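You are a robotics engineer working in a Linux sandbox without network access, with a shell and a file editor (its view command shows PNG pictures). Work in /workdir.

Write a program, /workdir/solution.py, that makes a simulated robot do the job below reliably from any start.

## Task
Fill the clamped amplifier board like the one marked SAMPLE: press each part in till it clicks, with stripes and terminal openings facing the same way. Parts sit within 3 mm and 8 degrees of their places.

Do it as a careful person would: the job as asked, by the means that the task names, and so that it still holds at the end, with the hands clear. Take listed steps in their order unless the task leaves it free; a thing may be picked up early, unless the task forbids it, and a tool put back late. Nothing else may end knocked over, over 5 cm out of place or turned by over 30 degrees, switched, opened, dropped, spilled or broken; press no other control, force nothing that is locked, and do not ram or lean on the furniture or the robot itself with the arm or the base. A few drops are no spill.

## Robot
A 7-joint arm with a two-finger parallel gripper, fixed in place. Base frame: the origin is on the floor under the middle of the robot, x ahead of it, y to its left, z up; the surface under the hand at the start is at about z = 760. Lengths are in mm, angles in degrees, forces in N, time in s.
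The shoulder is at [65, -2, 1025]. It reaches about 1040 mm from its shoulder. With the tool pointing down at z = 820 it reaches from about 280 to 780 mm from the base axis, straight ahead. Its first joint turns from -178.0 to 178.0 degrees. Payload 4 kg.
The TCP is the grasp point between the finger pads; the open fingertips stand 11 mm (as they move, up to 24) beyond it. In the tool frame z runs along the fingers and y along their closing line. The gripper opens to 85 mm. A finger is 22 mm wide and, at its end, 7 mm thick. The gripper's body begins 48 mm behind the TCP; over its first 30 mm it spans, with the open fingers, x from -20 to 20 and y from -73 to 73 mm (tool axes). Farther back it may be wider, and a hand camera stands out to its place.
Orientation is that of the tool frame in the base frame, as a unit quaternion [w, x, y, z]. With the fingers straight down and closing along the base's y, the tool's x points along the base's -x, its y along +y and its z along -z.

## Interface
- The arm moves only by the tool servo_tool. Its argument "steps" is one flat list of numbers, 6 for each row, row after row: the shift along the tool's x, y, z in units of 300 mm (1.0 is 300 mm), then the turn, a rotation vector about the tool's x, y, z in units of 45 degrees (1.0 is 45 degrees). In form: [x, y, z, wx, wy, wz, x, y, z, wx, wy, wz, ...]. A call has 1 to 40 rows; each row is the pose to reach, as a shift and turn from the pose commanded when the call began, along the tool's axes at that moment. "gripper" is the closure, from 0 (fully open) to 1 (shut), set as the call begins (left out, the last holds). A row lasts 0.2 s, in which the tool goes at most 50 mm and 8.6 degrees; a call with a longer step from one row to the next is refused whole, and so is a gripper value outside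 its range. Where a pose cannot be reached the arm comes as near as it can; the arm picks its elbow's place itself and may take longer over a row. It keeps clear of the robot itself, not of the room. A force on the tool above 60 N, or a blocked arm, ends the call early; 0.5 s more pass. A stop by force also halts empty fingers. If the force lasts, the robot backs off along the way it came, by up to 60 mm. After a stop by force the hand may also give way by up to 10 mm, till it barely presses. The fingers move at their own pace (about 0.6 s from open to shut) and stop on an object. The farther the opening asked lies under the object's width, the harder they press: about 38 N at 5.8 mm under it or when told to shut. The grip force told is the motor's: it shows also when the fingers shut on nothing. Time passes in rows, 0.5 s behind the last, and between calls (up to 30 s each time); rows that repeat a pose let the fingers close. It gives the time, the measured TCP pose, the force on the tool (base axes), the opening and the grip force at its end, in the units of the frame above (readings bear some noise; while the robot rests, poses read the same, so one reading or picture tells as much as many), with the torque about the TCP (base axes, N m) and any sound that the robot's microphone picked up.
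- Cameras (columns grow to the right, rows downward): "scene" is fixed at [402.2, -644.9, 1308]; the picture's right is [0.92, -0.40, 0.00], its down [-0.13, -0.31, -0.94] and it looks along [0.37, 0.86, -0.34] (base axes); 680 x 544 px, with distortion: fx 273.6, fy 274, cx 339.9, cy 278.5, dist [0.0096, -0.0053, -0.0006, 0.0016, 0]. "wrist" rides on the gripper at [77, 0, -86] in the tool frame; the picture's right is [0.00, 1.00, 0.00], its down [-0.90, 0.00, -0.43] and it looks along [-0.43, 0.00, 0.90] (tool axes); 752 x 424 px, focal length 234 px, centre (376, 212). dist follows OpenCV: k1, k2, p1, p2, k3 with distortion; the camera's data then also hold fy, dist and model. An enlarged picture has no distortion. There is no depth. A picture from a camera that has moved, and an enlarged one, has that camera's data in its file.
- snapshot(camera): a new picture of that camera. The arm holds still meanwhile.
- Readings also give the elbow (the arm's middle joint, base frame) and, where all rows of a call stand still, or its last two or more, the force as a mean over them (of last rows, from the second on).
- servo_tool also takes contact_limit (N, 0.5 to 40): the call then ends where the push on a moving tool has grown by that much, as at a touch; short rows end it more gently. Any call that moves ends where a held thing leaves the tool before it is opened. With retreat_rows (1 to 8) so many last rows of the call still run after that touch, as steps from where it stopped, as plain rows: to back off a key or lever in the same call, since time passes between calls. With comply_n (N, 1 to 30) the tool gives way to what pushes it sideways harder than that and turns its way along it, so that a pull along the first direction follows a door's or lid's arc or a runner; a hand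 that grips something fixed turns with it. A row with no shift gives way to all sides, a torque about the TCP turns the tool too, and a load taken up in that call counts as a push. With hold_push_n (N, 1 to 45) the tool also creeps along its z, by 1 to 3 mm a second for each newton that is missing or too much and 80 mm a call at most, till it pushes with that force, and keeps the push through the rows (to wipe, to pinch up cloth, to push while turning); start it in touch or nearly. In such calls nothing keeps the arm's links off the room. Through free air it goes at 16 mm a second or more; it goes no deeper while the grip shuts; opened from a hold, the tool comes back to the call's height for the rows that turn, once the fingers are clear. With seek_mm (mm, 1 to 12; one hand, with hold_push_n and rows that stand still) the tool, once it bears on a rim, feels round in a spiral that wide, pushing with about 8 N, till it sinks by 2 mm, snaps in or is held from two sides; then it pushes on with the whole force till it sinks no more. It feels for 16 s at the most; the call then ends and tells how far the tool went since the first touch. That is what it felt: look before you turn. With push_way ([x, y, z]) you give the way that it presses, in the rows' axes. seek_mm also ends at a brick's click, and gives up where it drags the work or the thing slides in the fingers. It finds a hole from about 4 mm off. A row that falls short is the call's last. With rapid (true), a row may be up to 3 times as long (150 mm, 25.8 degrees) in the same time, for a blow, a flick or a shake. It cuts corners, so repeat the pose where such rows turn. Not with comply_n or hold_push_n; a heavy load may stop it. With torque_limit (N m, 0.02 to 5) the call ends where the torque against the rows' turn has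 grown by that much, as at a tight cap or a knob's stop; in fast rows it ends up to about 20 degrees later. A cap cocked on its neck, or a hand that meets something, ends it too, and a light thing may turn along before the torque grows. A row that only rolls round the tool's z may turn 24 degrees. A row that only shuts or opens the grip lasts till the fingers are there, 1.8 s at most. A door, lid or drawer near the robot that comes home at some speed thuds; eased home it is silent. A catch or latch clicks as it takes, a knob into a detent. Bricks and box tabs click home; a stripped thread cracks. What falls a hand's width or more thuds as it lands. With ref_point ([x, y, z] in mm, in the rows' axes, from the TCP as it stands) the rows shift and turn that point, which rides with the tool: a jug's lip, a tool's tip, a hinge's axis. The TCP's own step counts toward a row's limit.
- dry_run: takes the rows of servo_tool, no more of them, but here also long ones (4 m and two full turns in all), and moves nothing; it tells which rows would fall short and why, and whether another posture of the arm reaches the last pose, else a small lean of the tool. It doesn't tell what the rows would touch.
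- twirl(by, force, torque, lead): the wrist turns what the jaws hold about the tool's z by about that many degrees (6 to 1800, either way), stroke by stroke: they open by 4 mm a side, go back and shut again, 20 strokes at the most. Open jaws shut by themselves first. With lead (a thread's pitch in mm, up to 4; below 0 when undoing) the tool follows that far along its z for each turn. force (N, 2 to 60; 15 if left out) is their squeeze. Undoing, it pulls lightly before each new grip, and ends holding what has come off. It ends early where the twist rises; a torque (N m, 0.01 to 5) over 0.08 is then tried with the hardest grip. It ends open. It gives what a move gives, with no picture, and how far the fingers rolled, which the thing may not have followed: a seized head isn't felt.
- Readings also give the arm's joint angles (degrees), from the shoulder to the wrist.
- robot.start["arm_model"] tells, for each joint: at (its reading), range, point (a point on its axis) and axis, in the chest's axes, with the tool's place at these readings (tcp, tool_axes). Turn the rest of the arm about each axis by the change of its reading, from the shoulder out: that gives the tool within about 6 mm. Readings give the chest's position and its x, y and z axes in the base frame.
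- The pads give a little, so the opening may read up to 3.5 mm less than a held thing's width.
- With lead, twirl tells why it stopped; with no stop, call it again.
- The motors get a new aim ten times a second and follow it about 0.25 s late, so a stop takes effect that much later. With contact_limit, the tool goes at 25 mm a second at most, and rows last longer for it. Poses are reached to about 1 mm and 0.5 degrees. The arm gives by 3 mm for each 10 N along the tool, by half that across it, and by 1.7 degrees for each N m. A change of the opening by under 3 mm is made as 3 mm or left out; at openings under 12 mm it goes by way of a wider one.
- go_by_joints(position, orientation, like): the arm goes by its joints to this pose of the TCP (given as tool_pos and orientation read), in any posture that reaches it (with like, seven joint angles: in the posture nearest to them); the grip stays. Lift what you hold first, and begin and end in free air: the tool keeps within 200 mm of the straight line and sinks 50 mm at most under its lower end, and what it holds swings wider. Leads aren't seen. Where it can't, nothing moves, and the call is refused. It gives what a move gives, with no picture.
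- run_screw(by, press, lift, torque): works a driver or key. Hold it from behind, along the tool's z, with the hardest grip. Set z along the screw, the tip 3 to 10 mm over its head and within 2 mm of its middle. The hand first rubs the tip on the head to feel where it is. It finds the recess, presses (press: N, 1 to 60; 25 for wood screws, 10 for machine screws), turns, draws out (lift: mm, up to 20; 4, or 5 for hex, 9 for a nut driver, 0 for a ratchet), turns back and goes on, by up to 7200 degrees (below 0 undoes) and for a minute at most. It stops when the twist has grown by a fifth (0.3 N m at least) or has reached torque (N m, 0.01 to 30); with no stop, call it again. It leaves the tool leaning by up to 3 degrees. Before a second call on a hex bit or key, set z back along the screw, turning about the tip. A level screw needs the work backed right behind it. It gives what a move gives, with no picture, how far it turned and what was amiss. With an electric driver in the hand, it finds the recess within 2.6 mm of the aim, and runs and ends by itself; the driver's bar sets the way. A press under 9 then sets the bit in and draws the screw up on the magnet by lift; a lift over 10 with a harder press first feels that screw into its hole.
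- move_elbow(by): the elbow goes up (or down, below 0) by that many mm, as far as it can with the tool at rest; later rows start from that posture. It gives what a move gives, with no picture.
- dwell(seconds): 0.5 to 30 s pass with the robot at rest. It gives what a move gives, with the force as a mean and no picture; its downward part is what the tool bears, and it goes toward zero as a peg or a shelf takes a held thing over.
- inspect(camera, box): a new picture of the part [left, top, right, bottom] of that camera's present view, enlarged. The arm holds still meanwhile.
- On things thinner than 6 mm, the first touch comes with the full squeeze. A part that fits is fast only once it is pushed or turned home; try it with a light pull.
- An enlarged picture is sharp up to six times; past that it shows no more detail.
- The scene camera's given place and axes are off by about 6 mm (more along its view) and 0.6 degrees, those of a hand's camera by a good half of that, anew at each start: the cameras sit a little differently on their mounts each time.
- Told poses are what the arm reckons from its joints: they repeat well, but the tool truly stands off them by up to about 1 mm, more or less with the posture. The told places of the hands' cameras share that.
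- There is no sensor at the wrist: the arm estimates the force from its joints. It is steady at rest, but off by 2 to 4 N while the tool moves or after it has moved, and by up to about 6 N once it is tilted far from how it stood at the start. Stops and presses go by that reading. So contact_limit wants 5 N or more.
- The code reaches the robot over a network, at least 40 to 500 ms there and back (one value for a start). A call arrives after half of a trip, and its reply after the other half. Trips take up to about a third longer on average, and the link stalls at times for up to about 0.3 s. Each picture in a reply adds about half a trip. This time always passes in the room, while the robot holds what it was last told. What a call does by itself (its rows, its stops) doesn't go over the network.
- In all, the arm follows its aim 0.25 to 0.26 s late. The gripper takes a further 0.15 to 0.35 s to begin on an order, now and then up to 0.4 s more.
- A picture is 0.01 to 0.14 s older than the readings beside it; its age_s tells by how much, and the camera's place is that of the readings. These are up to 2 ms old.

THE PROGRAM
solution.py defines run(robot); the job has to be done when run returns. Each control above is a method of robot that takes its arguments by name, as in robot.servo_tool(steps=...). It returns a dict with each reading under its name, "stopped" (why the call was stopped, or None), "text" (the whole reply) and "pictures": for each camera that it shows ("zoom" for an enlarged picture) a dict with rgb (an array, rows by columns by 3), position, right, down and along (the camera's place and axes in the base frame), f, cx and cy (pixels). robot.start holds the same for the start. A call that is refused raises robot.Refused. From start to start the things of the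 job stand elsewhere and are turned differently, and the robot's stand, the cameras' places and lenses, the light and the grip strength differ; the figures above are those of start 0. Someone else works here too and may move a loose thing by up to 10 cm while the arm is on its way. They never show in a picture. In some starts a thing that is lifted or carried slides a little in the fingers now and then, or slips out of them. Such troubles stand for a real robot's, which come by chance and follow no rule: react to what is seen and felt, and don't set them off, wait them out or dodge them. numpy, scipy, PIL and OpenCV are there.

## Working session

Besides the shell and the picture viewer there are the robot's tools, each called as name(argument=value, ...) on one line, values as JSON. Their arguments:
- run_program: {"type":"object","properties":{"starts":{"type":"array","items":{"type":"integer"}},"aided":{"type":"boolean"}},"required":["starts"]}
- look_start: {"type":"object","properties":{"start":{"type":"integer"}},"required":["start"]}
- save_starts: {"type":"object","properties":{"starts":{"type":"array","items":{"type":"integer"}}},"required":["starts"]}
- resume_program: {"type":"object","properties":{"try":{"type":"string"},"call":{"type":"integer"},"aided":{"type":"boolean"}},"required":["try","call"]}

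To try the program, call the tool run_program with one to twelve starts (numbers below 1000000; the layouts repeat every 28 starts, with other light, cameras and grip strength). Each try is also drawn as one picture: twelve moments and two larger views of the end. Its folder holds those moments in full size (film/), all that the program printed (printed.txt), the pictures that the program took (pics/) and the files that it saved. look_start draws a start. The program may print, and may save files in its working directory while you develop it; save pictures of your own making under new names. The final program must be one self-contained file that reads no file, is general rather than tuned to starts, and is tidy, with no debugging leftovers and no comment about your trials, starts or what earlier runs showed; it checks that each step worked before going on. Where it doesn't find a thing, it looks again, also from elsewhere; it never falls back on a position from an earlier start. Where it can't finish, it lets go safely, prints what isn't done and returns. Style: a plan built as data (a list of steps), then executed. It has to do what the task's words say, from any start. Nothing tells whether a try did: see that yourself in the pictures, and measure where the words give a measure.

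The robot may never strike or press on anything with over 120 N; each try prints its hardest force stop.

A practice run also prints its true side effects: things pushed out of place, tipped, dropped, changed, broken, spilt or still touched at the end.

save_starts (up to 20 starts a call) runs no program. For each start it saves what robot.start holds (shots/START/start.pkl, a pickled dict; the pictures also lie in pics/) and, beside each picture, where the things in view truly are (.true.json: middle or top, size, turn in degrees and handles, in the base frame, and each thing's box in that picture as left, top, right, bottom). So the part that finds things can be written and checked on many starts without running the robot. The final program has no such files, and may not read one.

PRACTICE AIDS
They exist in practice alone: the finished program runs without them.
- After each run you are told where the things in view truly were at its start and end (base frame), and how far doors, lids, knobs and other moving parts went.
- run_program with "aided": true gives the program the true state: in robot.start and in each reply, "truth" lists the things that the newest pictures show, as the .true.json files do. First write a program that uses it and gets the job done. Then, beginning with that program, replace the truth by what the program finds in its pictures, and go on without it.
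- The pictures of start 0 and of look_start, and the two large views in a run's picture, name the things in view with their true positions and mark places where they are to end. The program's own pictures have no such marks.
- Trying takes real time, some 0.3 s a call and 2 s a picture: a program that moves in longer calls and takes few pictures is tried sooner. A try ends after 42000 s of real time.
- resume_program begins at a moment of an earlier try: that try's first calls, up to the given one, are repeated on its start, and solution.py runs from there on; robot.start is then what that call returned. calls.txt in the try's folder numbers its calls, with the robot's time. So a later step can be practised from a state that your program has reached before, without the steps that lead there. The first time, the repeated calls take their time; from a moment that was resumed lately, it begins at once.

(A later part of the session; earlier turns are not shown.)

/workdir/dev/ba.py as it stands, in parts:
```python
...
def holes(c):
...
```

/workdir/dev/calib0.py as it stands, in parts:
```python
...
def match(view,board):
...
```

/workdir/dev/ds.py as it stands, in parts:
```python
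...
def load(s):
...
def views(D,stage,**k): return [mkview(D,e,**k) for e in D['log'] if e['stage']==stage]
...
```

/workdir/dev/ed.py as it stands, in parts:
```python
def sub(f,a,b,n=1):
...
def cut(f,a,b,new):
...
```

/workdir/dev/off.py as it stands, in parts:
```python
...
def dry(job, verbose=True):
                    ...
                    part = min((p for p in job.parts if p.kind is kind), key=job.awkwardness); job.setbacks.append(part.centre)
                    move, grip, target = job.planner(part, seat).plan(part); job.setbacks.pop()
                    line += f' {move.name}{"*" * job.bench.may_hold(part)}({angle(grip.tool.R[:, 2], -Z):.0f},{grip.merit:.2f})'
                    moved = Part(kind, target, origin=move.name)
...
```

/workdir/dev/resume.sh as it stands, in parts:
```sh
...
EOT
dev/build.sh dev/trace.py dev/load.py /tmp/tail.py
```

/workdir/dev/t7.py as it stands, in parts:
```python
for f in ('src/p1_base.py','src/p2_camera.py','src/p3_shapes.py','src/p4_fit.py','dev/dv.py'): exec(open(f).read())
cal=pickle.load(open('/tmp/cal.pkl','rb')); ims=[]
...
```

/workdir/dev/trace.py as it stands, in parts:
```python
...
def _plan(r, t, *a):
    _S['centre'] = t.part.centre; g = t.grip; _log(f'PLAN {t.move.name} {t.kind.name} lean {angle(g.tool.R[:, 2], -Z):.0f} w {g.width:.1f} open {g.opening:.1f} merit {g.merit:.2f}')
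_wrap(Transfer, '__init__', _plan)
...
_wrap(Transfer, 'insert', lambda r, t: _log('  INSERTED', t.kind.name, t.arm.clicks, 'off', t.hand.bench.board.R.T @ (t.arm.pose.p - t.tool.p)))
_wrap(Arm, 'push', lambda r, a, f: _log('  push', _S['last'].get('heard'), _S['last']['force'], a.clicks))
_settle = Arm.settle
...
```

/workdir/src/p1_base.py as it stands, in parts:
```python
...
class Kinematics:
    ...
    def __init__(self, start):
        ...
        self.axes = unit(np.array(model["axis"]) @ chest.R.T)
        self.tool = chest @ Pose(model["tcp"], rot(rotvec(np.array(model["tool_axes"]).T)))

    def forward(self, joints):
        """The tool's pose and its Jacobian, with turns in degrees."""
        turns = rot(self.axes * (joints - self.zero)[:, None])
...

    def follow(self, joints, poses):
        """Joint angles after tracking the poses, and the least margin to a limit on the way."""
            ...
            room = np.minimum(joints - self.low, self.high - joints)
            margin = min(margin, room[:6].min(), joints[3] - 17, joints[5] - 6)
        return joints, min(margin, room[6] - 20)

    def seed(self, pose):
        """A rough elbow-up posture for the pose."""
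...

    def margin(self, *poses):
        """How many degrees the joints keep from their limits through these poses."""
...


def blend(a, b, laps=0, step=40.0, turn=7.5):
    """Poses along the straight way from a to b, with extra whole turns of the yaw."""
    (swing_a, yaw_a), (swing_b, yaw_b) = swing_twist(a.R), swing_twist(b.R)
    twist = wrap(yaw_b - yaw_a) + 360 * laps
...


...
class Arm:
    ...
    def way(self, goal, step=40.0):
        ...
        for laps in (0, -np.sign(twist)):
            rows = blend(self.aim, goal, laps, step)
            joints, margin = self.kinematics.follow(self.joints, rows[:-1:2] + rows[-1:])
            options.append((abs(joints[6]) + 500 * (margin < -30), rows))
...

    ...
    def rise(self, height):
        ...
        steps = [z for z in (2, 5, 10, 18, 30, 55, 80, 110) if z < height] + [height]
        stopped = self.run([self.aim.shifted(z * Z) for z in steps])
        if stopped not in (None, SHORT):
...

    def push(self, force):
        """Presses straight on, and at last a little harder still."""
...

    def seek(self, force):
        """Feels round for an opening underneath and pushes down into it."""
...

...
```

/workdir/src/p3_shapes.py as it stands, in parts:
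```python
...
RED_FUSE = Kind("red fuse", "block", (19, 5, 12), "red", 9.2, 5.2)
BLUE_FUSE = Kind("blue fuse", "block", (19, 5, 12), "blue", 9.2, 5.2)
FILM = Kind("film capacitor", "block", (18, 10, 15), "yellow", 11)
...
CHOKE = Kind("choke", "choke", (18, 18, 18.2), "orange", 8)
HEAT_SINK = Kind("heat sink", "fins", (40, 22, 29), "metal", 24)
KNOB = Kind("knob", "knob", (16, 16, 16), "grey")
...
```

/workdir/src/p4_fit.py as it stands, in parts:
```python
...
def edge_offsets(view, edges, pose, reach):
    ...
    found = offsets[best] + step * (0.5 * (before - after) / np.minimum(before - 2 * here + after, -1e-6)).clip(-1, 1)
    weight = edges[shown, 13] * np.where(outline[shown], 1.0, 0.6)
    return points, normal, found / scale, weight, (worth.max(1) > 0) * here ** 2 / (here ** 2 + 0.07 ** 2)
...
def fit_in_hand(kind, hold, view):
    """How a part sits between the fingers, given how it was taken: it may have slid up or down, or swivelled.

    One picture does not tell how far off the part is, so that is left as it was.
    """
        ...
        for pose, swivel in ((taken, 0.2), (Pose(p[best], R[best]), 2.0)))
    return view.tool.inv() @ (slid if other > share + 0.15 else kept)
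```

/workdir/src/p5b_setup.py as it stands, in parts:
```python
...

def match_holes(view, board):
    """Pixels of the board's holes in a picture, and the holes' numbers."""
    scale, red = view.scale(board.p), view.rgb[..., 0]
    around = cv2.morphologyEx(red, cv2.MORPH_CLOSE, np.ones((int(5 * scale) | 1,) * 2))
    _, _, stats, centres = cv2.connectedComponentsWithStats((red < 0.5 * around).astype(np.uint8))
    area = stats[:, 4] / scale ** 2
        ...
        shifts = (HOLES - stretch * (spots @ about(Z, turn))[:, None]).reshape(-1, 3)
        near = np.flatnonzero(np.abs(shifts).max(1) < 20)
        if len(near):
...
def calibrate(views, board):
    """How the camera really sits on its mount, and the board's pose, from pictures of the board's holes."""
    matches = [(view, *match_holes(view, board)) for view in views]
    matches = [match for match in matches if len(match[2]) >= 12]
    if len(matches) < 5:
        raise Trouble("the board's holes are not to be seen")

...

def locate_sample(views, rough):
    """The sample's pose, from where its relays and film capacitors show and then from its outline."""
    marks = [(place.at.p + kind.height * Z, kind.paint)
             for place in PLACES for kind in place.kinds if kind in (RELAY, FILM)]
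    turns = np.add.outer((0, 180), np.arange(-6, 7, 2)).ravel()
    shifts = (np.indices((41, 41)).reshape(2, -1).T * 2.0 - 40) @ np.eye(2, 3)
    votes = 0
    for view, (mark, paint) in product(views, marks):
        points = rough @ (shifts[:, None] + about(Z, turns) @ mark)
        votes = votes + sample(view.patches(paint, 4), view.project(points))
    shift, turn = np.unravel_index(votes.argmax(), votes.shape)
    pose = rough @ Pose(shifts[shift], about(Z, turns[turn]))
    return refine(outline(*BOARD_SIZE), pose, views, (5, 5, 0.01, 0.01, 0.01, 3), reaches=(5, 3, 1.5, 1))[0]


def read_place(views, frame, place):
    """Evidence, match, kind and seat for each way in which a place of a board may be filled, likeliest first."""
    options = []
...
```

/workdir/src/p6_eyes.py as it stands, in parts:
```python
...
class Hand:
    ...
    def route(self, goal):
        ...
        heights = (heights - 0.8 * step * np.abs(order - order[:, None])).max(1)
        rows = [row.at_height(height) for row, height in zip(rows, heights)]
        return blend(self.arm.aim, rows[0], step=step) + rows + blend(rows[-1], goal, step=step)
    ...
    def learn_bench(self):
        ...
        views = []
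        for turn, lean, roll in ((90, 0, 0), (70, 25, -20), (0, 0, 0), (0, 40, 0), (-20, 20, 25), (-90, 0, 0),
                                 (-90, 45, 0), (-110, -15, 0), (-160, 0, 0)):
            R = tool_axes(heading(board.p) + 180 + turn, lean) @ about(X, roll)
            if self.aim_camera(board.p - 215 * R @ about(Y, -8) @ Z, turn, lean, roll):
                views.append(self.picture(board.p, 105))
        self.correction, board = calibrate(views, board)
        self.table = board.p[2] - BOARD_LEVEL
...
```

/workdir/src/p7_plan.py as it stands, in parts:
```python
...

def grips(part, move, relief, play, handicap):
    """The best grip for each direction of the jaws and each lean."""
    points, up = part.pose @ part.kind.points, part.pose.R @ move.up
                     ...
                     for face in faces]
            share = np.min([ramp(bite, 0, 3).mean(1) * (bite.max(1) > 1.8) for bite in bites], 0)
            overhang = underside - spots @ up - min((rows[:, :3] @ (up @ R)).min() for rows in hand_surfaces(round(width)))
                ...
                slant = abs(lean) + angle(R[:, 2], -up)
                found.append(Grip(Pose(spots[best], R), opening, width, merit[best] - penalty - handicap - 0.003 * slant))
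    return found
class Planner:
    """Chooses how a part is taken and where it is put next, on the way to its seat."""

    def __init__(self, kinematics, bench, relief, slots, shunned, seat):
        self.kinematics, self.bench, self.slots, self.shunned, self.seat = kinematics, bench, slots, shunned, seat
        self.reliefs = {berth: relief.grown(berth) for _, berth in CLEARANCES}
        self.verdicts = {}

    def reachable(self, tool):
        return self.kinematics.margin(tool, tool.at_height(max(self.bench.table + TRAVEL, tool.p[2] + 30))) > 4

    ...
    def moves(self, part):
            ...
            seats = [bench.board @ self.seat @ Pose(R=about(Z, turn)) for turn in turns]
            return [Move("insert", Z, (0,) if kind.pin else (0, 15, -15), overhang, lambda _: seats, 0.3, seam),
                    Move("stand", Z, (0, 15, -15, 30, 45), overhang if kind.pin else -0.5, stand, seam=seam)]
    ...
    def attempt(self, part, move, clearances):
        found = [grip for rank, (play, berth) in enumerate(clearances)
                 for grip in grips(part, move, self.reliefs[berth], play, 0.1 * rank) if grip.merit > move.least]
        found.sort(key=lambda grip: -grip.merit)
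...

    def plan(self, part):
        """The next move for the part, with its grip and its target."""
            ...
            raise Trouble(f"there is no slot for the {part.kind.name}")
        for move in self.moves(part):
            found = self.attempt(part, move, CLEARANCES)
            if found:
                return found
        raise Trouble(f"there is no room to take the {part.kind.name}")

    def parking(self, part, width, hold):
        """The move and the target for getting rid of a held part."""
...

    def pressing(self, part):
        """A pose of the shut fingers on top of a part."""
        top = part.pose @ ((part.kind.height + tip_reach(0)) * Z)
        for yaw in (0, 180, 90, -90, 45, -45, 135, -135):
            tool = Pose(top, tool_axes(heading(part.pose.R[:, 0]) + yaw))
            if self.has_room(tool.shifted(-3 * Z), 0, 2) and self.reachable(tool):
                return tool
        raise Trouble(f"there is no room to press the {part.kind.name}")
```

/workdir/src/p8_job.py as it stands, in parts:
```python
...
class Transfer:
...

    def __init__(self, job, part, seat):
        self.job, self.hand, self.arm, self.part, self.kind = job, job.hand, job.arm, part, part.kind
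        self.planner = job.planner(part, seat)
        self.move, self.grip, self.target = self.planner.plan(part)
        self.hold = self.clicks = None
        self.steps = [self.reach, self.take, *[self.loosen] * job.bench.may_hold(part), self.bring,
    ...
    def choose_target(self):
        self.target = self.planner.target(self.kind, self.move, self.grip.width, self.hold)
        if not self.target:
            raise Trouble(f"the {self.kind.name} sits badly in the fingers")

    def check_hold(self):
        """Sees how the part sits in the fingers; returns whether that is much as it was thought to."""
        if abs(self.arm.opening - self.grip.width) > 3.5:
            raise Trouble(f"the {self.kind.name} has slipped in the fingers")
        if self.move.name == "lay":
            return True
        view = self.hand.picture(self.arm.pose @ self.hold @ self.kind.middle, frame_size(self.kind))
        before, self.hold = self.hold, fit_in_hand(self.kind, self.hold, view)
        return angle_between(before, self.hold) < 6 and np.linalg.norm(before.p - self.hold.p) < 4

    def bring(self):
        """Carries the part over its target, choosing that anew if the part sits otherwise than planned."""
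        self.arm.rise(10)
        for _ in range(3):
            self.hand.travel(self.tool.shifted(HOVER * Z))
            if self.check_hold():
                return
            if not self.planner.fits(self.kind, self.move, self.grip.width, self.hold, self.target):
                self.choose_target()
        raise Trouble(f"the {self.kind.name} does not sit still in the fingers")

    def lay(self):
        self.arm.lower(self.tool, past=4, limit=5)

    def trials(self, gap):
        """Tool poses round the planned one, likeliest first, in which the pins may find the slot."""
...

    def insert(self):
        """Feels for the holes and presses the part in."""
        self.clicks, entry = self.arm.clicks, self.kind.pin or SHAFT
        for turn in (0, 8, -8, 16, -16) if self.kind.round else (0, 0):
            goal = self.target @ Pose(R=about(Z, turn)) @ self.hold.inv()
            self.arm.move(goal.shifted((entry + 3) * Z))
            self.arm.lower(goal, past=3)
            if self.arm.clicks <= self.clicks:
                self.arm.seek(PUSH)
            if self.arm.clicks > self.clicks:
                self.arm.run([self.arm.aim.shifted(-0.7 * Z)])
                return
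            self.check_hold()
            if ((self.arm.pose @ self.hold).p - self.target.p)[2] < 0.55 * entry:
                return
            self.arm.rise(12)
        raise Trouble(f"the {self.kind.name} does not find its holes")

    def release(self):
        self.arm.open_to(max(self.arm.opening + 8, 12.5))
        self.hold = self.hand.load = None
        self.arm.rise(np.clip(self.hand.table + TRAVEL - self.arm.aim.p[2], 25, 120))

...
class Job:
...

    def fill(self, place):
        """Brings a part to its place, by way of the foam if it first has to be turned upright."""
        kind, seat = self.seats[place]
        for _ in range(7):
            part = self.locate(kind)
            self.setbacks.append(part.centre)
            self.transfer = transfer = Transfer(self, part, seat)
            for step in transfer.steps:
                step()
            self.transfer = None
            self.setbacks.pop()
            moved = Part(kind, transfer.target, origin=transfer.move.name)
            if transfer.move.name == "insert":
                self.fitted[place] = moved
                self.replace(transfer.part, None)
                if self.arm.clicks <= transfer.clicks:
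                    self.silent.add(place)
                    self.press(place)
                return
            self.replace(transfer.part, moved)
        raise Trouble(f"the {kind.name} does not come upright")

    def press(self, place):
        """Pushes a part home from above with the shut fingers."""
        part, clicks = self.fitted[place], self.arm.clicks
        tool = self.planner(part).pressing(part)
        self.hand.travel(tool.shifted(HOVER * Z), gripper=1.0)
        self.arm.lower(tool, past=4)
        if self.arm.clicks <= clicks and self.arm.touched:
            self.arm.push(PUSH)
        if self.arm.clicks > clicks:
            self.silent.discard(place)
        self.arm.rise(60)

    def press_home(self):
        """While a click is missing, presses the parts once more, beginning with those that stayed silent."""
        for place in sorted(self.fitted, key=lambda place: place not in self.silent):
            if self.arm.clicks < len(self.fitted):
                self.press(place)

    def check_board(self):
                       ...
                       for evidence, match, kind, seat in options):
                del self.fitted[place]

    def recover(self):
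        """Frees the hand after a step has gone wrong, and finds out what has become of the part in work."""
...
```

View /tmp/g.jpg

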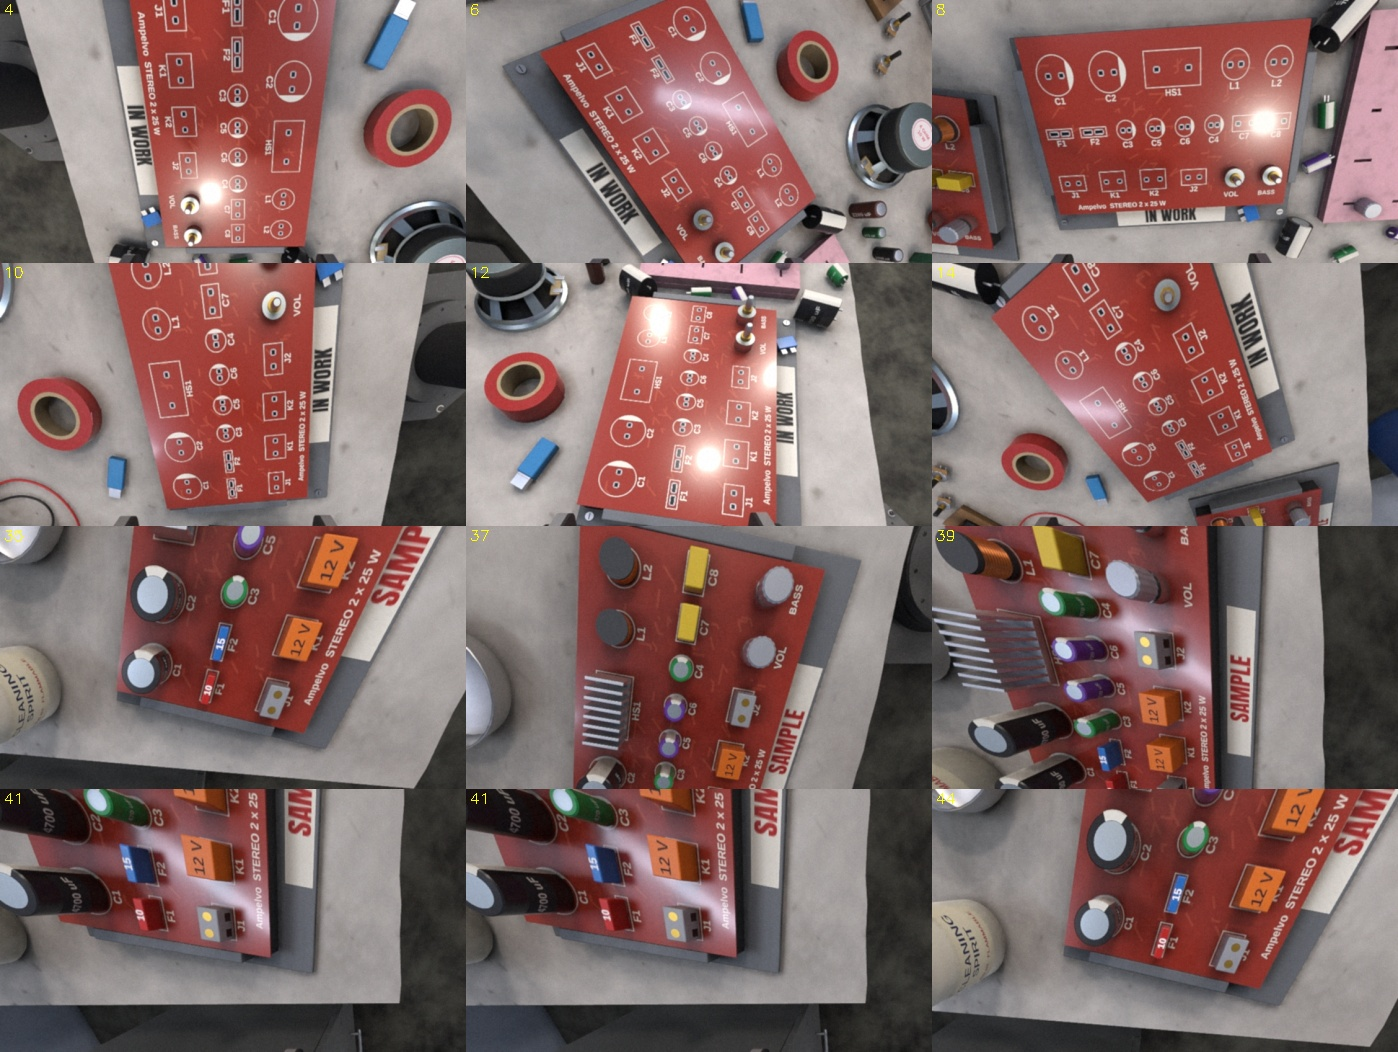

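```bash
cd /workdir && cat > /tmp/a.py <<'E'
exec(open('/workdir/dev/rp.py').read())
np.set_printoptions(suppress=True, linewidth=200, precision=1)
def raw(r,i):
    pic=json.load(open(r.files[i][:-3]+'json')); pic['rgb']=cv2.imread(r.files[i])[...,::-1].copy(); return View(pic,Pose(),r.S['balance'])
for n,starts in ((26,(1,7,10,19,20,24,27)),(25,(0,6,17,22))):
  for start in starts:
    r=Run(n,start); idx=[i for i,p in enumerate(r.S['pics']) if p['foam'] is None]
    out=[]
    for i in idx:
        v=raw(r,i); rough=Pose(r.S['pics'][i]['target'],r.board.R); out.append((len(match_holes(v,rough)[1]),len(match_holes(v,r.board)[1])))
    print(start,'rough err',r.board.inv()@r.S['pics'][idx[0]]['target'],out,'scale',round(v.scale(r.board.p),1), 'fix',r.S['fix'][0],rotvec(r.S['fix'][1]))
E
timeout 570 python /tmp/a.py
```

```text
1 rough err [-3.  -3.1 -0.7] [(16, 16), (11, 11), (20, 20), (21, 21), (8, 8), (20, 20), (16, 16), (12, 12), (20, 20), (21, 21), (8, 8), (20, 20)] scale 2.0 fix [ 2.8  1.  -6.6] [ 0.3 -0.1  0.2]
7 rough err [-2.1 -3.7 -0.4] [(29, 29), (32, 31), (30, 30), (30, 30), (29, 29), (30, 30)] scale 2.0 fix [-0.2 -1.1  4.2] [ 0.3 -0.1  0.2]
10 rough err [ 1.  -8.1  0.1] [(20, 20), (26, 26), (22, 22), (16, 16), (18, 20)] scale 2.0 fix [ 0.2 -3.3  1.4] [-0.  -0.2  0.5]
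19 rough err [ 5.2  3.3 -0.3] [(29, 29), (30, 30), (30, 30), (30, 30), (24, 24), (29, 30)] scale 2.0 fix [-2.4  2.6 -3.3] [ 0.  -0.1 -0.4]
20 rough err [ 3.2  1.1 -0.2] [(19, 19), (17, 18), (25, 25), (20, 20), (22, 22), (14, 14), (20, 23)] scale 2.0 fix [-0.8 -0.4 -3.9] [-0.2  0.2 -0. ]
24 rough err [-3.3 -3.6 -0.4] [(31, 31), (30, 30), (30, 30), (24, 24), (31, 31)] scale 2.0 fix [ 1.4 -0.8 -0.5] [0.2 0.  0.1]
27 rough err [ 3.5 -7.7 -0.3] [(29, 29), (31, 31), (30, 30), (33, 33), (26, 26), (30, 28)] scale 2.0 fix [ 2.  -0.8 -5.3] [ 0.2 -0.3  0. ]
0 rough err [-1.9  3.6  0.3] [(29, 29), (30, 30), (29, 29), (25, 26), (27, 27)] scale 2.0 fix [-2.7  0.4  0.9] [-0.4  0.3  0.1]
6 rough err [-1.6 -3.9  0.2] [(23, 23), (30, 30), (30, 30), (22, 22), (28, 28)] scale 2.0 fix [ 1.5 -4.2 -1.6] [-0.1 -0.1 -0. ]
17 rough err [-3.2 14.5 -0.1] [(24, 24), (30, 30), (30, 30), (23, 23), (30, 30)] scale 2.1 fix [4.1 2.8 4.3] [-0.1 -0.2 -0.1]
22 rough err [-1.6  2.3 -0.7] [(28, 28), (30, 30), (31, 31), (25, 25), (32, 32)] scale 2.0 fix [ 0.2  3.1 -1.3] [0.  0.2 0.2]
```

```bash
cd /workdir && cat > /tmp/a.py <<'E'
exec(open('/workdir/dev/rp.py').read())
np.set_printoptions(suppress=True, linewidth=200, precision=1)
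for n,starts in ((26,(1,7,10,19,20,24,27)),(25,(0,6,17,22))):
  for start in starts:
    r=Run(n,start); P=r.S['pics']; i0=[i for i,p in enumerate(P) if p['foam'] is not None][2]
    model=Pose(*r.S['states'][min(r.S['states'])]['model']); out=[]
    for i in (i0,i0+4)[:1+(start==1)]:
        a,b=P[i]['target'],P[i+1]['target']; R=about(Z,heading(b-a)-heading([100,-5])); rough=Pose(a-R@[-55,10,10],R)
        d=model.inv()@rough; out.append((d.p,round(heading(d.R[:,0]),1)))
    d=r.board.inv()@model; print(start,out,'model in board',d.p,round(heading(d.R[:,0]),1))
r=Run(26,1); P=r.S['pics']; i0=[i for i,p in enumerate(P) if p['foam'] is not None][2]
model=Pose(*r.S['states'][min(r.S['states'])]['model'])
for i in (i0,i0+4):
    a,b=P[i]['target'],P[i+1]['target']; R=about(Z,heading(b-a)-heading([100,-5])); rough=Pose(a-R@[-55,10,10],R)
    V=[r.view(P[k]['call']) for k in range(i,i+4)]; m=locate_sample(V,rough); d=model.inv()@m; print(d.p,heading(d.R[:,0]))
    print([ (pl.name,(lambda q:(q.p.round(1)))( (m@o[3]).inv()@refine(o[2].fine,m@o[3],V,(1.5,1.5,1,.01,.01,.01))[0]),round(o[1],2)) for pl in PLACES[::3] for o in read_place(V,m,pl)[:1]])
E
timeout 570 python /tmp/a.py
```

```text
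1 [(array([  2.6, -11.7,   0. ]), np.float64(0.0)), (array([-7.1, -0.1,  0. ]), np.float64(-0.1))] model in board [-272.9  -16.5   -0. ] -10.3
7 [(array([ -3.4, -15.3,  -0. ]), np.float64(2.4))] model in board [-282.5    4.6    0. ] 1.0
10 [(array([ 21.1, -17.4,   0. ]), np.float64(0.5))] model in board [-257.1   -3.2   -0. ] -3.6
19 [(array([ 5.7, -4. ,  0. ]), np.float64(0.1))] model in board [-263.5  -37.1   -0. ] 1.2
20 [(array([ 7.7, -5.4, -0. ]), np.float64(0.1))] model in board [-279.7  -16.8    0. ] -1.4
24 [(array([11.5, -3.6, -0. ]), np.float64(0.4))] model in board [-275.   -52.1    0. ] -0.4
27 [(array([ 17.8, -17.2,   0. ]), np.float64(-0.7))] model in board [-269.8   -2.4   -0. ] -3.9
0 [(array([  9.3, -11.5,   0. ]), np.float64(2.8))] model in board [-292.8  -30.    -0. ] 0.0
6 [(array([ 11.7, -18.1,   0. ]), np.float64(3.0))] model in board [-271.   -23.2   -0. ] -5.1
17 [(array([  4.8, -10.1,   0. ]), np.float64(1.1))] model in board [-293.5    4.2   -0. ] 1.7
22 [(array([  8.9, -13.7,   0. ]), np.float64(3.8))] model in board [-275.3  -31.3   -0. ] -4.2
[-7.1 -0.1  0. ] -0.07617554309779938
[('C1', array([-0. ,  0.1, -0.1]), np.float64(0.19)), ('L1', array([ 0.2, -0.2,  0.2]), np.float64(-0.01)), ('F2', array([0.2, 0.2, 0.2]), np.float64(0.15)), ('C6', array([ 0.1, -0.2,  0.3]), np.float64(-0.13)), ('C8', array([0.4, 0.3, 0.1]), np.float64(0.24)), ('K2', array([0. , 0.1, 0. ]), np.float64(0.29)), ('BASS', array([-0.1,  0.2,  0. ]), np.float64(-0.09))]
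[-0.  0.  0.] -0.0005985976317627775
[('C1', array([ 0.2,  0.1, -0.2]), np.float64(0.57)), ('L1', array([ 0.2,  0. , -0. ]), np.float64(0.47)), ('F2', array([0.2, 0.1, 0.6]), np.float64(0.53)), ('C6', array([ 0.1, -0. ,  0. ]), np.float64(0.49)), ('C8', array([0.3, 0.1, 0.8]), np.float64(0.4)), ('K2', array([0.1, 0.2, 1.1]), np.float64(0.76)), ('BASS', array([0.1, 0.3, 1.5]), np.float64(0.42))]
```

```bash
cd /workdir && dev/log.sh 026_start10 1325 1355; python - <<'E'
exec(open('/workdir/dev/off.py').read())
k=Kinematics(FakeRobot(1).start); print(k.points, k.axes, k.tool.p, k.zero); print(np.linalg.norm(k.points[3]-k.points[1]),np.linalg.norm(k.points[5]-k.points[3]), k.tool.inv()@k.points[5])
for j4 in (2,10,15,21,30):
    t=k.forward(np.array([30,70,0,j4,0,80,0.]))[0]; w=t@(k.tool.inv()@k.points[5]); sh=k.points[0]+k.axes[0]*((k.points[1]-k.points[0])@k.axes[0]); print(j4,np.linalg.norm(w-sh))
E
```

```text
[1329] ih [-0. 0. -0.] turn 0.0 
[1330] L -0.2 touch
[1336] knob at [-11.7 -3.7 7.9] t0 s0.81 m0.4 4
[1336] PLAN insert knob lean 0 w 16.0 m0.83
[1344] ih [0.2 0.1 0.2] turn 0.0 
[1346] L 12.8 touch
[1347] seek [1.6, -1.0, -16.5] None sank
[1348] ih [0. 0.1 -4.4] turn 12.0 
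[1348] INS knob 18 off [-1.1 0.5 0.6]
[1352] L 3.3 touch
[1353] push snap [-8.6, -11.6, 43.8] 19
[[  60.1   -0.2  896.6]
 [  64.5   -3.2 1025. ]
 [ 114.3   58.3 1220. ]
 [ 153.5  127.3 1415. ]
 [ 266.9  296.4 1369.8]
 [ 326.9  380.5 1346.9]
 [ 326.8  380.7 1179.4]] [[ 0.   0.   1. ]
 [-0.8  0.6  0. ]
 [-0.2 -0.3 -0.9]
 [-0.8  0.6 -0. ]
 [-0.6 -0.8  0.2]
 [-0.8  0.6  0. ]
 [-0.  -0.   1. ]] [ 326.8  380.8 1037.4] [ 55.7  22.    1.3  80.5  -0.5  77.5 125.7]
420.76474898792935 314.40438144847536 [  -0.2   -0.1 -309.5]
2 734.8572026680737
10 732.2307787986659
15 728.8148125857077
21 722.9250156480581
30 710.4655074923242
```

```bash
cd /workdir && python - <<'E'
exec(open('dev/ed.py').read())
# kinematics
sub('src/p1_base.py','''rot(rotvec(np.array(model["tool_axes"]).T)))
''','''rot(rotvec(np.array(model["tool_axes"]).T)))
        self.shoulder, self.wrist = np.r_[self.points[0, :2], self.points[1, 2]], self.tool.inv() @ self.points[5]
        self.span = np.linalg.norm(np.diff(self.points[1::2], axis=0), axis=1).sum() - 8
''')
cut('src/p1_base.py','    def follow(self, joints, poses):','        weight = ','''    def follow(self, joints, poses, twisting=False):
        """Joint angles after tracking the poses, and the least margin to a limit on the way.

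        Unless the arm may twist, a straight wrist and the ends of the last joint's range count as limits.
        """
''')
cut('src/p1_base.py','            margin = min(margin, room[:6].min()','    def seed(','''            margin = min(margin, room[:6].min(), joints[3] - 17, np.inf if twisting else joints[5] - 6)
        return joints, margin if twisting else min(margin, room[6] - 20)

''')
cut('src/p1_base.py','    def margin(self, *poses):','\n\ndef blend','''    def margin(self, *poses, twisting=False):
        """How many degrees the joints keep from their limits through these poses."""
        return self.follow(self.seed(poses[0]), poses, twisting)[1]

    def within_reach(self, pose):
        """The pose, drawn toward the base as far as is needed to keep the elbow bent."""
        *level, height = pose @ self.wrist - self.shoulder
        excess = np.hypot(*level) - np.sqrt(max(self.span ** 2 - height ** 2, 0))
        return pose.shifted(-max(excess, 0) * unit(np.r_[level, 0]))
''')
sub('src/p1_base.py','''            rows = blend(self.aim, goal, laps, step)
''','''            rows = [*map(self.kinematics.within_reach, blend(self.aim, goal, laps, step)[:-1]), goal]
''')
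sub('src/p1_base.py','''        stopped = self.run([self.aim.shifted(z * Z) for z in steps])''','''        stopped = self.run([self.kinematics.within_reach(self.aim.shifted(z * Z)) for z in steps])''')
cut('src/p1_base.py','    def push(self, force):','    def seek(','''    def push(self):
        """Presses down on what it touches till a click is heard: slowly, then with a little more swing."""
        clicks = self.clicks
        for step in (2, 3):
            stopped = self.run([self.aim.shifted(-depth * Z) for depth in range(step, 25, step)], contact_limit=40)
            if self.clicks > clicks or not stopped:
                return

''')
sub('src/p6_eyes.py','''        rows = [row.at_height(height) for row, height in zip(rows, heights)]''','''        rows = [self.arm.kinematics.within_reach(row.at_height(height)) for row, height in zip(rows, heights)]''')
# calibration
cut('src/p6_eyes.py','        for turn, lean, roll in ((90, 0, 0)','        self.correction, board','''        for turn, lean, roll in ((90, 0, 0), (70, 25, -20), (0, 0, 0), (0, 40, 0), (-20, 20, 25), (-90, 0, 0),
                                 (-90, 45, 0), (-110, -15, 0), (-160, 0, 0), (-45, -10, -15), (40, -15, 15), (0, -20, 0)):
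            R = tool_axes(heading(board.p) + 180 + turn, lean) @ about(X, roll)
            if len(views) < 7 and self.aim_camera(board.p - 215 * R @ about(Y, -8) @ Z, turn, lean, roll):
                views.append(self.picture(board.p, 105))
''')
sub('src/p5b_setup.py','''def match_holes(view, board):
    """Pixels of the board's holes in a picture, and the holes' numbers."""''','''def match_holes(view, board, darkness):
    """Pixels of the board's holes in a picture, and the holes' numbers."""''')
sub('src/p5b_setup.py','(red < 0.5 * around)','(red < darkness * around)')
sub('src/p5b_setup.py','np.abs(shifts).max(1) < 20','np.abs(shifts).max(1) < 30')
cut('src/p5b_setup.py','    matches = [(view, *match_holes','        raise Trouble("the board','''    matches = [max(((view, *match_holes(view, board, darkness)) for darkness in (0.5, 0.6, 0.7)), key=lambda match: len(match[2]))
               for view in views]
    matches = [match for match in matches if len(match[2]) >= 12]
    if len(matches) < 4:
''')
cut('src/p5b_setup.py','def locate_sample','def read_place','''def locate_sample(views, rough):
    """The sample's pose, from where its relays and film capacitors show and from its outline."""
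    marks = [(place.at, kind) for place in PLACES for kind in place.kinds if kind in (RELAY, FILM)]
    turns = np.add.outer((0, 180), np.arange(-8, 9, 2)).ravel()
    shifts = (np.indices((41, 41)).reshape(2, -1).T * 2.0 - 40) @ np.eye(2, 3)
    votes = 0
    for view, (at, kind) in product(views, marks):
        points = rough @ (shifts[:, None] + about(Z, turns) @ (at.p + kind.height * Z))
        votes = votes + sample(view.patches(kind.paint, 4), view.project(points))
    shift, turn = np.unravel_index(votes.argmax(), votes.shape)
    pose, rim = rough @ Pose(shifts[shift], about(Z, turns[turn])), outline(*BOARD_SIZE)
    options = [refine(rim, pose.shifted(aside), views, (5, 5, 0.01, 0.01, 0.01, 3), reaches=(5, 3, 1.5, 1))[0]
               for aside in (0, *circle(6, 8))]
    return max(options, key=lambda option: sum(judge(kind, [option @ at], views)[0][0] for at, kind in marks))


''')
# spin in hand
sub('src/p4_fit.py','''    return view.tool.inv() @ (slid if other > share + 0.15 else kept)''','''    pose = slid if other > share + 0.15 else kept
    if kind.style == "can" and sight @ pose.R[:, 0] > 0:
        options = [pose @ Pose(R=about(Z, spin)) for spin in range(-39, 40, 3)]
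        pose = options[judge(kind, options, [view])[0].argmax()]
    return view.tool.inv() @ pose''')
sub('src/p4_fit.py','''it may have slid up or down, or swivelled.

    One picture does not tell how far off the part is, so that is left as it was.''','''it may have slid up or down, or swivelled.

    One picture does not tell how far off the part is, so that is left as it was. A can's stripe tells if it has spun.''')
# planner
sub('src/p7_plan.py','''def grips(part, move, relief, play, handicap):
    """The best grip for each direction of the jaws and each lean."""''','''def grips(part, move, relief, play, least_bite, handicap):
    """The best grip for each direction of the jaws and each lean. A can's stripe best faces the camera."""''')
sub('src/p7_plan.py','(bite.max(1) > 1.8)','(bite.max(1) > least_bite)')
sub('src/p7_plan.py','''                found.append(Grip(Pose(spots[best], R), opening, width, merit[best] - penalty - handicap - 0.003 * slant))''','''                averted = move.name == "insert" and part.kind.style == "can" and R[:, 0] @ part.pose.R[:, 0] < -0.1
                merit = merit[best] - penalty - handicap - 0.003 * slant - 0.25 * averted
                found.append(Grip(Pose(spots[best], R), opening, width, merit))''')
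sub('src/p7_plan.py','''    """Chooses how a part is taken and where it is put next, on the way to its seat."""
''','''    """Chooses how a part is taken and where it is put next, on the way to its seat.

    Where nothing else will do it turns bold: it then allows twisted postures, more lean and a thinner bite.
    """
''')
sub('src/p7_plan.py','''        self.verdicts = {}

    def reachable(self, tool):
''','''        self.verdicts, self.bold = {}, False

    def reachable(self, tool):
        if self.bold:
            return self.kinematics.margin(tool, tool.shifted(25 * Z), twisting=True) > 2
''')
sub('src/p7_plan.py','''            return [Move("insert", Z, (0,) if kind.pin else (0, 15, -15), overhang, lambda _: seats, 0.3, seam),''','''            leans = (0, 15, -15, 28, -28) if self.bold else (0,) if kind.pin else (0, 15, -15)
            return [Move("insert", Z, leans, overhang, lambda _: seats, 0.1 if self.bold else 0.3, seam),''')
sub('src/p7_plan.py','''self.reliefs[berth], play, 0.1 * rank) if grip.merit > move.least]''','''self.reliefs[berth], play, 1.2 if self.bold else 1.8, 0.1 * rank)
                 if grip.merit > move.least]''')
cut('src/p7_plan.py','        for move in self.moves(part):\n            found','        raise Trouble(f"there is no room to take','''        for self.bold, self.verdicts in ((False, {}), (True, {})):
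            for move in self.moves(part):
                found = self.attempt(part, move, CLEARANCES)
                if found:
                    return found
''')
E
cat > /tmp/a.py <<'E'
exec(open('/workdir/dev/off.py').read())
for start, call, name, pn in ((1,216,'heat sink','HS1'),(1,1238,'heat sink','HS1'),(7,89,'heat sink','HS1'),(19,907,'heat sink','HS1'),(27,1051,'heat sink','HS1'),(1,1046,'blue fuse','F2'),(7,791,'film capacitor','C8')):
    S=pickle.load(open(f'/workdir/runs/026_start{start}/state.pkl','rb'))['states']
    c=max(k for k in S if k<=call); job=offjob(26,start,c)
    part=[p for p in job.parts if p.kind.name==name][0]; place=[p for p in PLACES if p.name==pn][0]; seat=job.seats[place][1]; line=f'{start} {desc(job,part)}'; t0=time.time()
    try:
        for _ in range(5):
            pl=job.planner(part,seat); m,g,t=pl.plan(part); line+=f' {m.name}{"!"*pl.bold}({angle(g.tool.R[:,2],-Z):.0f},w{g.width:.0f},{g.merit:.2f})'
            if m.name=='insert': break
            part=job.replace(part,Part(part.kind,t,origin=m.name))
    except Trouble as e: line+=' FAIL'
    print(line,round(time.time()-t0),flush=True)
E
timeout 570 python /tmp/a.py
```

```text
1 heat sink [214.  20.  -3.] tilt 90 stand!(45,w40,0.20) insert!(15,w22,0.50) 23
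1 heat sink [215.  15.  -3.] tilt 90 stand!(64,w40,0.43) insert!(15,w22,0.50) 18
7 heat sink [195.  56.  -3.] tilt 90 lay!(15,w45,0.30) stand!(64,w40,0.44) insert!(15,w22,0.50) 35
19 heat sink [217. -18.  -3.] tilt 90 stand!(55,w40,0.41) insert(0,w22,0.63) 12
27 heat sink [198.  14.  -3.] tilt 90 stand!(55,w40,0.41) insert!(0,w22,0.63) 14
1 blue fuse [-188.  -75.   -7.] tilt 90 lay!(0,w22,0.32) lay(0,w19,0.73) stand(64,w19,-0.02) insert(0,w5,0.73) 12
7 film capacitor [ 88. 165.  -9.] tilt 90 FAIL 5
```

```bash
cd /workdir && python - <<'E'
exec(open('dev/ed.py').read())
sub('src/p7_plan.py','''        for self.bold, self.verdicts in ((False, {}), (True, {})):
            for move''','''        for _ in self.moods():
            for move''')
sub('src/p7_plan.py','''    def reachable(self, tool):
''','''    def moods(self):
        for self.bold in (False, True):
            self.verdicts = {}
            yield

    def reachable(self, tool):
''')
sub('src/p8_job.py','''        self.target = self.planner.target(self.kind, self.move, self.grip.width, self.hold)
        if not self.target:
            raise Trouble(f"the {self.kind.name} sits badly in the fingers")
''','''        for _ in self.planner.moods():
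            self.target = self.planner.target(self.kind, self.move, self.grip.width, self.hold)
            if self.target:
                return
        raise Trouble(f"the {self.kind.name} sits badly in the fingers")
''')
E
cat > dev/why.py <<'E'
# why.py RUN START CALL NAME -> grips + relief picture /tmp/h.png
exec(open('/workdir/dev/off.py').read())
n,start,call=map(int,sys.argv[1:4]); S=pickle.load(open(f'/workdir/runs/{n:03d}_start{start}/state.pkl','rb'))['states']
job=offjob(n,start,max(k for k in S if k<=call)); part=job.parts[-1]; print(desc(job,part),'r',np.hypot(*part.centre[:2]).round())
seat=[s for k,s in job.seats.values() if k is part.kind][0]; pl=job.planner(part,seat); pl.bold=True
for m in pl.moves(part):
    G=[g for rank,(play,berth) in enumerate(CLEARANCES) for g in grips(part,m,pl.reliefs[berth],play,1.2,.1*rank) if g.merit>m.least]
    print(m.name,len(G),'usable',sum(map(pl.usable,G)),sorted({(round(angle(g.tool.R[:,2],-Z)),round(wrap(heading(g.tool.R[:,2])-heading(part.centre))),round(g.width)) for g in G})[:30])
u,v=pl.reliefs[0].cells(part.centre); H=pl.reliefs[0].heights-job.bench.table; me=Relief(job.bench.board,0); me.add_part(part)
im=cv2.applyColorMap(np.clip(H*5,0,255).astype('u1'),cv2.COLORMAP_TURBO); im[me.heights>0]=255
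cv2.imwrite('/tmp/h.png',cv2.resize(im[max(v-100,0):v+100,max(u-130,0):u+130][::-1],None,fx=2,fy=2,interpolation=0))
E
timeout 300 python dev/why.py 26 7 791; python dev/raw.py 026_start7 783 785 789; python -c "
import cv2,numpy as np
a=cv2.imread('/tmp/g.jpg'); b=cv2.imread('/tmp/h.png'); b=cv2.resize(b,(342,263)); cv2.imwrite('/tmp/g.jpg',np.hstack([a[:,:932],b]))"
```

```text
film capacitor [ 88. 165.  -9.] tilt 90 r 879.0
stand 0 usable 0 []
lay 15 usable 0 [(0, -22, 24), (0, -22, 25), (15, -107, 21), (15, 113, 25), (15, 128, 24)]
```

View /tmp/g.jpg

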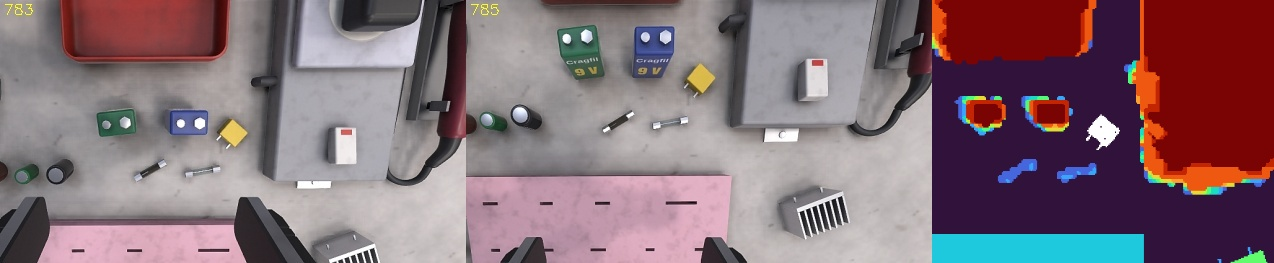

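```bash
cd /workdir && python - <<'E'
exec(open('dev/ed.py').read())
cut('src/p7_plan.py','    def plan(self, part):','    def parking(','''    def first_move(self, part, clearances):
        return next(filter(None, (self.attempt(part, move, clearances) for move in self.moves(part))), None)

    def plan(self, part):
        """The next move for the part, with its grip and its target; None if there is no room to take it."""
        if not part.upright and not self.standing(part.kind):
            raise Trouble(f"there is no slot for the {part.kind.name}")
        return next(filter(None, (self.first_move(part, CLEARANCES) for _ in self.moods())), None)

    def fingertips_on(self, spot, axes):
        """Those poses of the shut fingers with their tips on a spot, for which there is room."""
        for R in axes:
            tips = undersides(R, 0)[0]
            tool = Pose(spot - tips[tips[:, 2] < tips[:, 2].min() + 0.3].mean(0), R)
            if self.has_room(tool.shifted(-3 * Z), 0, 2) and self.reachable(tool):
                yield tool

    def dragging(self, part):
        """A pose of the shut fingers on a lying part, and the shift that gets the part to where it can be taken."""
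        kind, points = part.kind, part.pose @ part.kind.cloud
        axes = [tool_axes(yaw, lean) for lean, yaw in product((0, 20, 35, 50), range(0, 360, 20))]
        tools = list(self.fingertips_on(np.r_[part.centre[:2], points[:, 2].max()], axes))
        for length, way in product((12, 22, 34, 48), circle(1, 16)):
            path = np.outer(np.arange(4, length + 3, 2), way)
            moved = Part(kind, self.bench.settled(kind, part.pose.shifted(length * way)))
            if (self.reliefs[0].at(points + path[:, None]) > points[:, 2] + 1.5).any() \\
                    or (self.bench.board.inv() @ moved.centre)[1] < self.bench.edge + 15:
                continue
            tool = next((tool for tool in tools if self.reachable(tool.shifted(path[-1]))
                         and all(self.has_room(tool.shifted(shift - 3 * Z), 0, 2) for shift in path[::3])), None)
            if tool and self.first_move(moved, CLEARANCES[1:3]):
                return tool, length * way, moved
        raise Trouble(f"there is no room to take the {kind.name} or to drag it out")

''')
cut('src/p7_plan.py','    def pressing(self, part):',None,'''    def pressing(self, part):
        """A pose of the shut fingers on top of a standing part."""
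        axes = [tool_axes(heading(part.pose.R[:, 0]) + yaw) for yaw in (0, 180, 90, -90, 45, -45, 135, -135)]
        for tool in self.fingertips_on(part.pose @ (part.kind.height * Z), axes):
            return tool
        raise Trouble(f"there is no room to press the {part.kind.name}")
''')
sub('src/p8_job.py','''    def __init__(self, job, part, seat):
        self.job, self.hand, self.arm, self.part, self.kind = job, job.hand, job.arm, part, part.kind
        self.planner = job.planner(part, seat)
        self.move, self.grip, self.target = self.planner.plan(part)
''','''    def __init__(self, job, part, planner, plan):
        self.job, self.hand, self.arm, self.part, self.kind = job, job.hand, job.arm, part, part.kind
        self.planner, (self.move, self.grip, self.target) = planner, plan
''')
cut('src/p8_job.py','    def check_hold(self):','    def lay(self):','''    def check_hold(self):
        """Sees how the part sits in the fingers; returns whether it has slid."""
        if abs(self.arm.opening - self.grip.width) > 3.5:
            raise Trouble(f"the {self.kind.name} has slipped in the fingers")
        if self.move.name == "lay":
            return False
        view = self.hand.picture(self.arm.pose @ self.hold @ self.kind.middle, frame_size(self.kind))
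        before, self.hold = self.hold, fit_in_hand(self.kind, self.hold, view)
        return angle(before.R[:, 2], self.hold.R[:, 2]) > 5 or np.linalg.norm(before.p - self.hold.p) > 3

    def bring(self):
        """Carries the part over its target. One that has slid is not held well enough to be inserted."""
        self.arm.rise(10)
        for _ in range(3):
            self.hand.travel(self.tool.shifted(HOVER * Z))
            slid = self.check_hold()
            if slid and self.move.name == "insert":
                break
            if not self.planner.fits(self.kind, self.move, self.grip.width, self.hold, self.target):
                self.choose_target()
            elif not slid:
                return
        raise Trouble(f"the {self.kind.name} does not sit still in the fingers")

''')
cut('src/p8_job.py','    def insert(self):','    def release(self):','''    def insert(self):
        """Feels for the holes and presses the part in, till it clicks or slides in the fingers."""
        self.clicks = self.arm.clicks
        entry, play = (PIN, 2.5) if self.kind.pin else (SHAFT, 5)
        for turn in (0, 9, -9, 18, -18) if self.kind.round else (0, 0):
            goal = self.target @ Pose(R=about(Z, turn)) @ self.hold.inv()
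            self.arm.move(goal.shifted(HOVER * Z))
            touch = self.arm.lower(goal, past=3)
            if touch > entry + 3 and self.arm.lower(goal, past=3) > entry + 3.5:
                raise Trouble(f"something is in the way of the {self.kind.name}")
            if self.arm.clicks <= self.clicks:
                self.arm.seek(PUSH)
            *aside, height = self.arm.pose.p - goal.p
            if self.arm.clicks > self.clicks or (height < 0.55 * entry and np.hypot(*aside) < play):
                self.arm.run([self.arm.aim.shifted(-0.7 * Z)])
                return
            if height < touch - 1.5:
                break
            self.arm.rise(12)
        raise Trouble(f"the {self.kind.name} does not find its holes")

''')
cut('src/p8_job.py','    def fill(self, place):','    def press_home(self):','''    def fill(self, place):
        """Brings a part to its place, by way of the foam if it first has to be turned upright."""
        kind, seat = self.seats[place]
        for _ in range(8):
            part = self.locate(kind)
            self.setbacks.append(part.centre)
            planner = self.planner(part, seat)
            plan = planner.plan(part)
            if not plan:
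                self.drag(part, planner)
                continue
            self.transfer = transfer = Transfer(self, part, planner, plan)
            for step in transfer.steps:
                step()
            self.transfer = None
            self.setbacks.pop()
            moved = Part(kind, transfer.target, origin=transfer.move.name)
            if transfer.move.name == "insert":
                self.fitted[place] = moved
                self.replace(transfer.part, None)
                return self.secure(place, transfer.clicks)
            self.replace(transfer.part, moved)
        raise Trouble(f"the {kind.name} does not come upright")

    def drag(self, part, planner):
        """Slides a part out of a tight spot, once it is plain that waiting for its neighbours to go does not help."""
        if self.setbacks_of(part) < 3 or (part.upright and part.kind.pin):
            raise Trouble(f"there is no room to take the {part.kind.name}")
        tool, shift, moved = planner.dragging(part)
        self.hand.travel(tool.shifted(HOVER * Z), gripper=1.0)
        self.arm.lower(tool, past=3)
        start = self.arm.aim.shifted(-2 * Z)
        self.arm.run([start] + blend(start, start.shifted(shift), step=2))
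        self.arm.rise(60)
        self.replace(part, moved)

    def secure(self, place, clicks):
        """Makes sure of a part that has gone in without a click: presses it, and if it stays silent, looks at it."""
        if self.arm.clicks <= clicks:
            self.silent.add(place)
            self.press(place)
        if place in self.silent:
            self.check_board()
            if place not in self.fitted:
                self.find_parts()
                raise Trouble(f"the {self.seats[place][0].name} is not in its holes")

    def press(self, place):
        """Pushes a part home from above with the shut fingers, unless it stands too high to be in its holes."""
        part, clicks = self.fitted[place], self.arm.clicks
        tool = self.planner(part).pressing(part)
        self.hand.travel(tool.shifted(HOVER * Z), gripper=1.0)
        height = self.arm.lower(tool, past=4)
        if self.arm.clicks <= clicks and self.arm.touched and height < (part.kind.pin or SHAFT) - 0.3:
            self.arm.push()
        if self.arm.clicks > clicks:
            self.silent.discard(place)
        self.arm.rise(60)

''')
sub('src/p8_job.py','''                del self.fitted[place]
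''','''                del self.fitted[place]
                self.silent.discard(place)
''')
sub('dev/trace.py','''_wrap(Arm, 'push', lambda r, a, f: _log(''','''_wrap(Planner, 'dragging', lambda r, pl, part: _log('  DRAG', pl.bench.foam.R.T @ r[1], 'lean %.0f' % angle(r[0].R[:, 2], -Z)))
_wrap(Arm, 'push', lambda r, a: _log(''')
sub('dev/trace.py','''_log(f'PLAN {t.move.name} {t.kind.name}''','''_log(f'PLAN {t.move.name} {t.kind.name}{"!" * t.planner.bold}''')
sub('dev/off.py','''move, grip, target = job.planner(part, seat).plan(part); job.setbacks.pop()
''','''pl = job.planner(part, seat); plan = pl.plan(part)
                    if not plan:
                        if rnd == 0: raise Trouble('no room')
                        tool, shift, moved = pl.dragging(part); line += f' drag({angle(tool.R[:, 2], -Z):.0f},{job.bench.foam.R.T @ shift})'; job.replace(part, moved); continue
                    move, grip, target = plan; job.setbacks.pop(); line += '!' * pl.bold
''')
E
cat > /tmp/a.py <<'E'
exec(open('/workdir/dev/off.py').read())
for start, call in ((7,791),(1,1046)):
    S=pickle.load(open(f'/workdir/runs/026_start{start}/state.pkl','rb'))['states']
    job=offjob(26,start,max(k for k in S if k<=call)); part=job.parts[-1]; seat=[s for k,s in job.seats.values() if k is part.kind][0]; t0=time.time()
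    pl=job.planner(part,seat); pl.bold=True
    try:
        tool,shift,moved=pl.dragging(part); print(desc(job,part),job.bench.foam.R.T@shift,angle(tool.R[:,2],-Z),job.bench.foam.R.T@tool.R[:,2],time.time()-t0)
    except Trouble as e: print(e,time.time()-t0)
E
timeout 570 python /tmp/a.py
```

```text
there is no room to take the film capacitor or to drag it out 41.23396325111389
blue fuse [-188.  -75.   -7.] tilt 90 [-12.    0.1  -0. ] 19.999999999999993 [-0.2 -0.2 -0.9] 2.5161185264587402
```

```bash
cd /workdir && cat > /tmp/a.py <<'E'
exec(open('/workdir/dev/off.py').read())
start,call=7,791
S=pickle.load(open(f'/workdir/runs/026_start{start}/state.pkl','rb'))['states']
job=offjob(26,start,max(k for k in S if k<=call)); part=job.parts[-1]; seat=[s for k,s in job.seats.values() if k is part.kind][0]; t0=time.time()
pl=job.planner(part,seat); pl.bold=True; kind=part.kind; F=job.bench.foam.R.T
points=part.pose@kind.cloud
axes = [tool_axes(yaw, lean) for lean, yaw in product((0, 20, 35, 50), range(0, 360, 20))]
tools = list(pl.fingertips_on(np.r_[part.centre[:2], points[:, 2].max()], axes)); print([(round(angle(t.R[:,2],-Z)),round(heading(F@t.R[:,2]))) for t in tools])
for length, way in product((12, 22, 34, 48), circle(1, 16)):
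    path = np.outer(np.arange(4, length + 3, 2), way); moved = Part(kind, pl.bench.settled(kind, part.pose.shifted(length * way)))
    if (pl.reliefs[0].at(points + path[:, None]) > points[:, 2] + 1.5).any(): continue
    n=sum(pl.reachable(tool.shifted(path[-1])) and all(pl.has_room(tool.shifted(shift - 3 * Z), 0, 2) for shift in path[::3]) for tool in tools)
    m=pl.moves(moved)[-1]; G=[g for play,berth in CLEARANCES[1:] for g in grips(moved,m,pl.reliefs[berth],play,1.2,0)]
    print(length,round(heading(F@way)),n,len(G),sum(map(pl.usable,G)),end=' | ')
print(heading(F@part.pose.R[:,0]), heading(F@part.centre))
E
timeout 570 python /tmp/a.py
```

```text
[(35, 85), (50, 65), (50, 85)]
12 45 1 8 0 | 12 68 0 24 0 | 12 90 0 28 0 | 12 113 1 18 0 | 12 135 1 12 0 | 12 158 1 11 0 | 12 -180 3 12 0 | 12 -157 3 10 0 | 12 -135 3 10 0 | 12 -112 3 20 12 | 12 -90 3 16 12 | 12 -67 1 20 4 | 12 -45 1 20 2 | 12 -22 1 12 0 | 12 0 1 12 0 | 12 23 1 8 0 | 22 68 0 2 0 | 22 90 0 8 0 | 22 113 0 4 0 | 22 -157 0 25 5 | 22 -90 2 72 30 | 22 -67 1 48 4 | 34 90 0 0 0 | 34 113 0 0 0 | 34 -157 0 0 0 | 34 -67 1 67 11 | 48 90 0 0 0 | 48 -67 1 147 57 | 140.1271343454188 66.99290362840533
```

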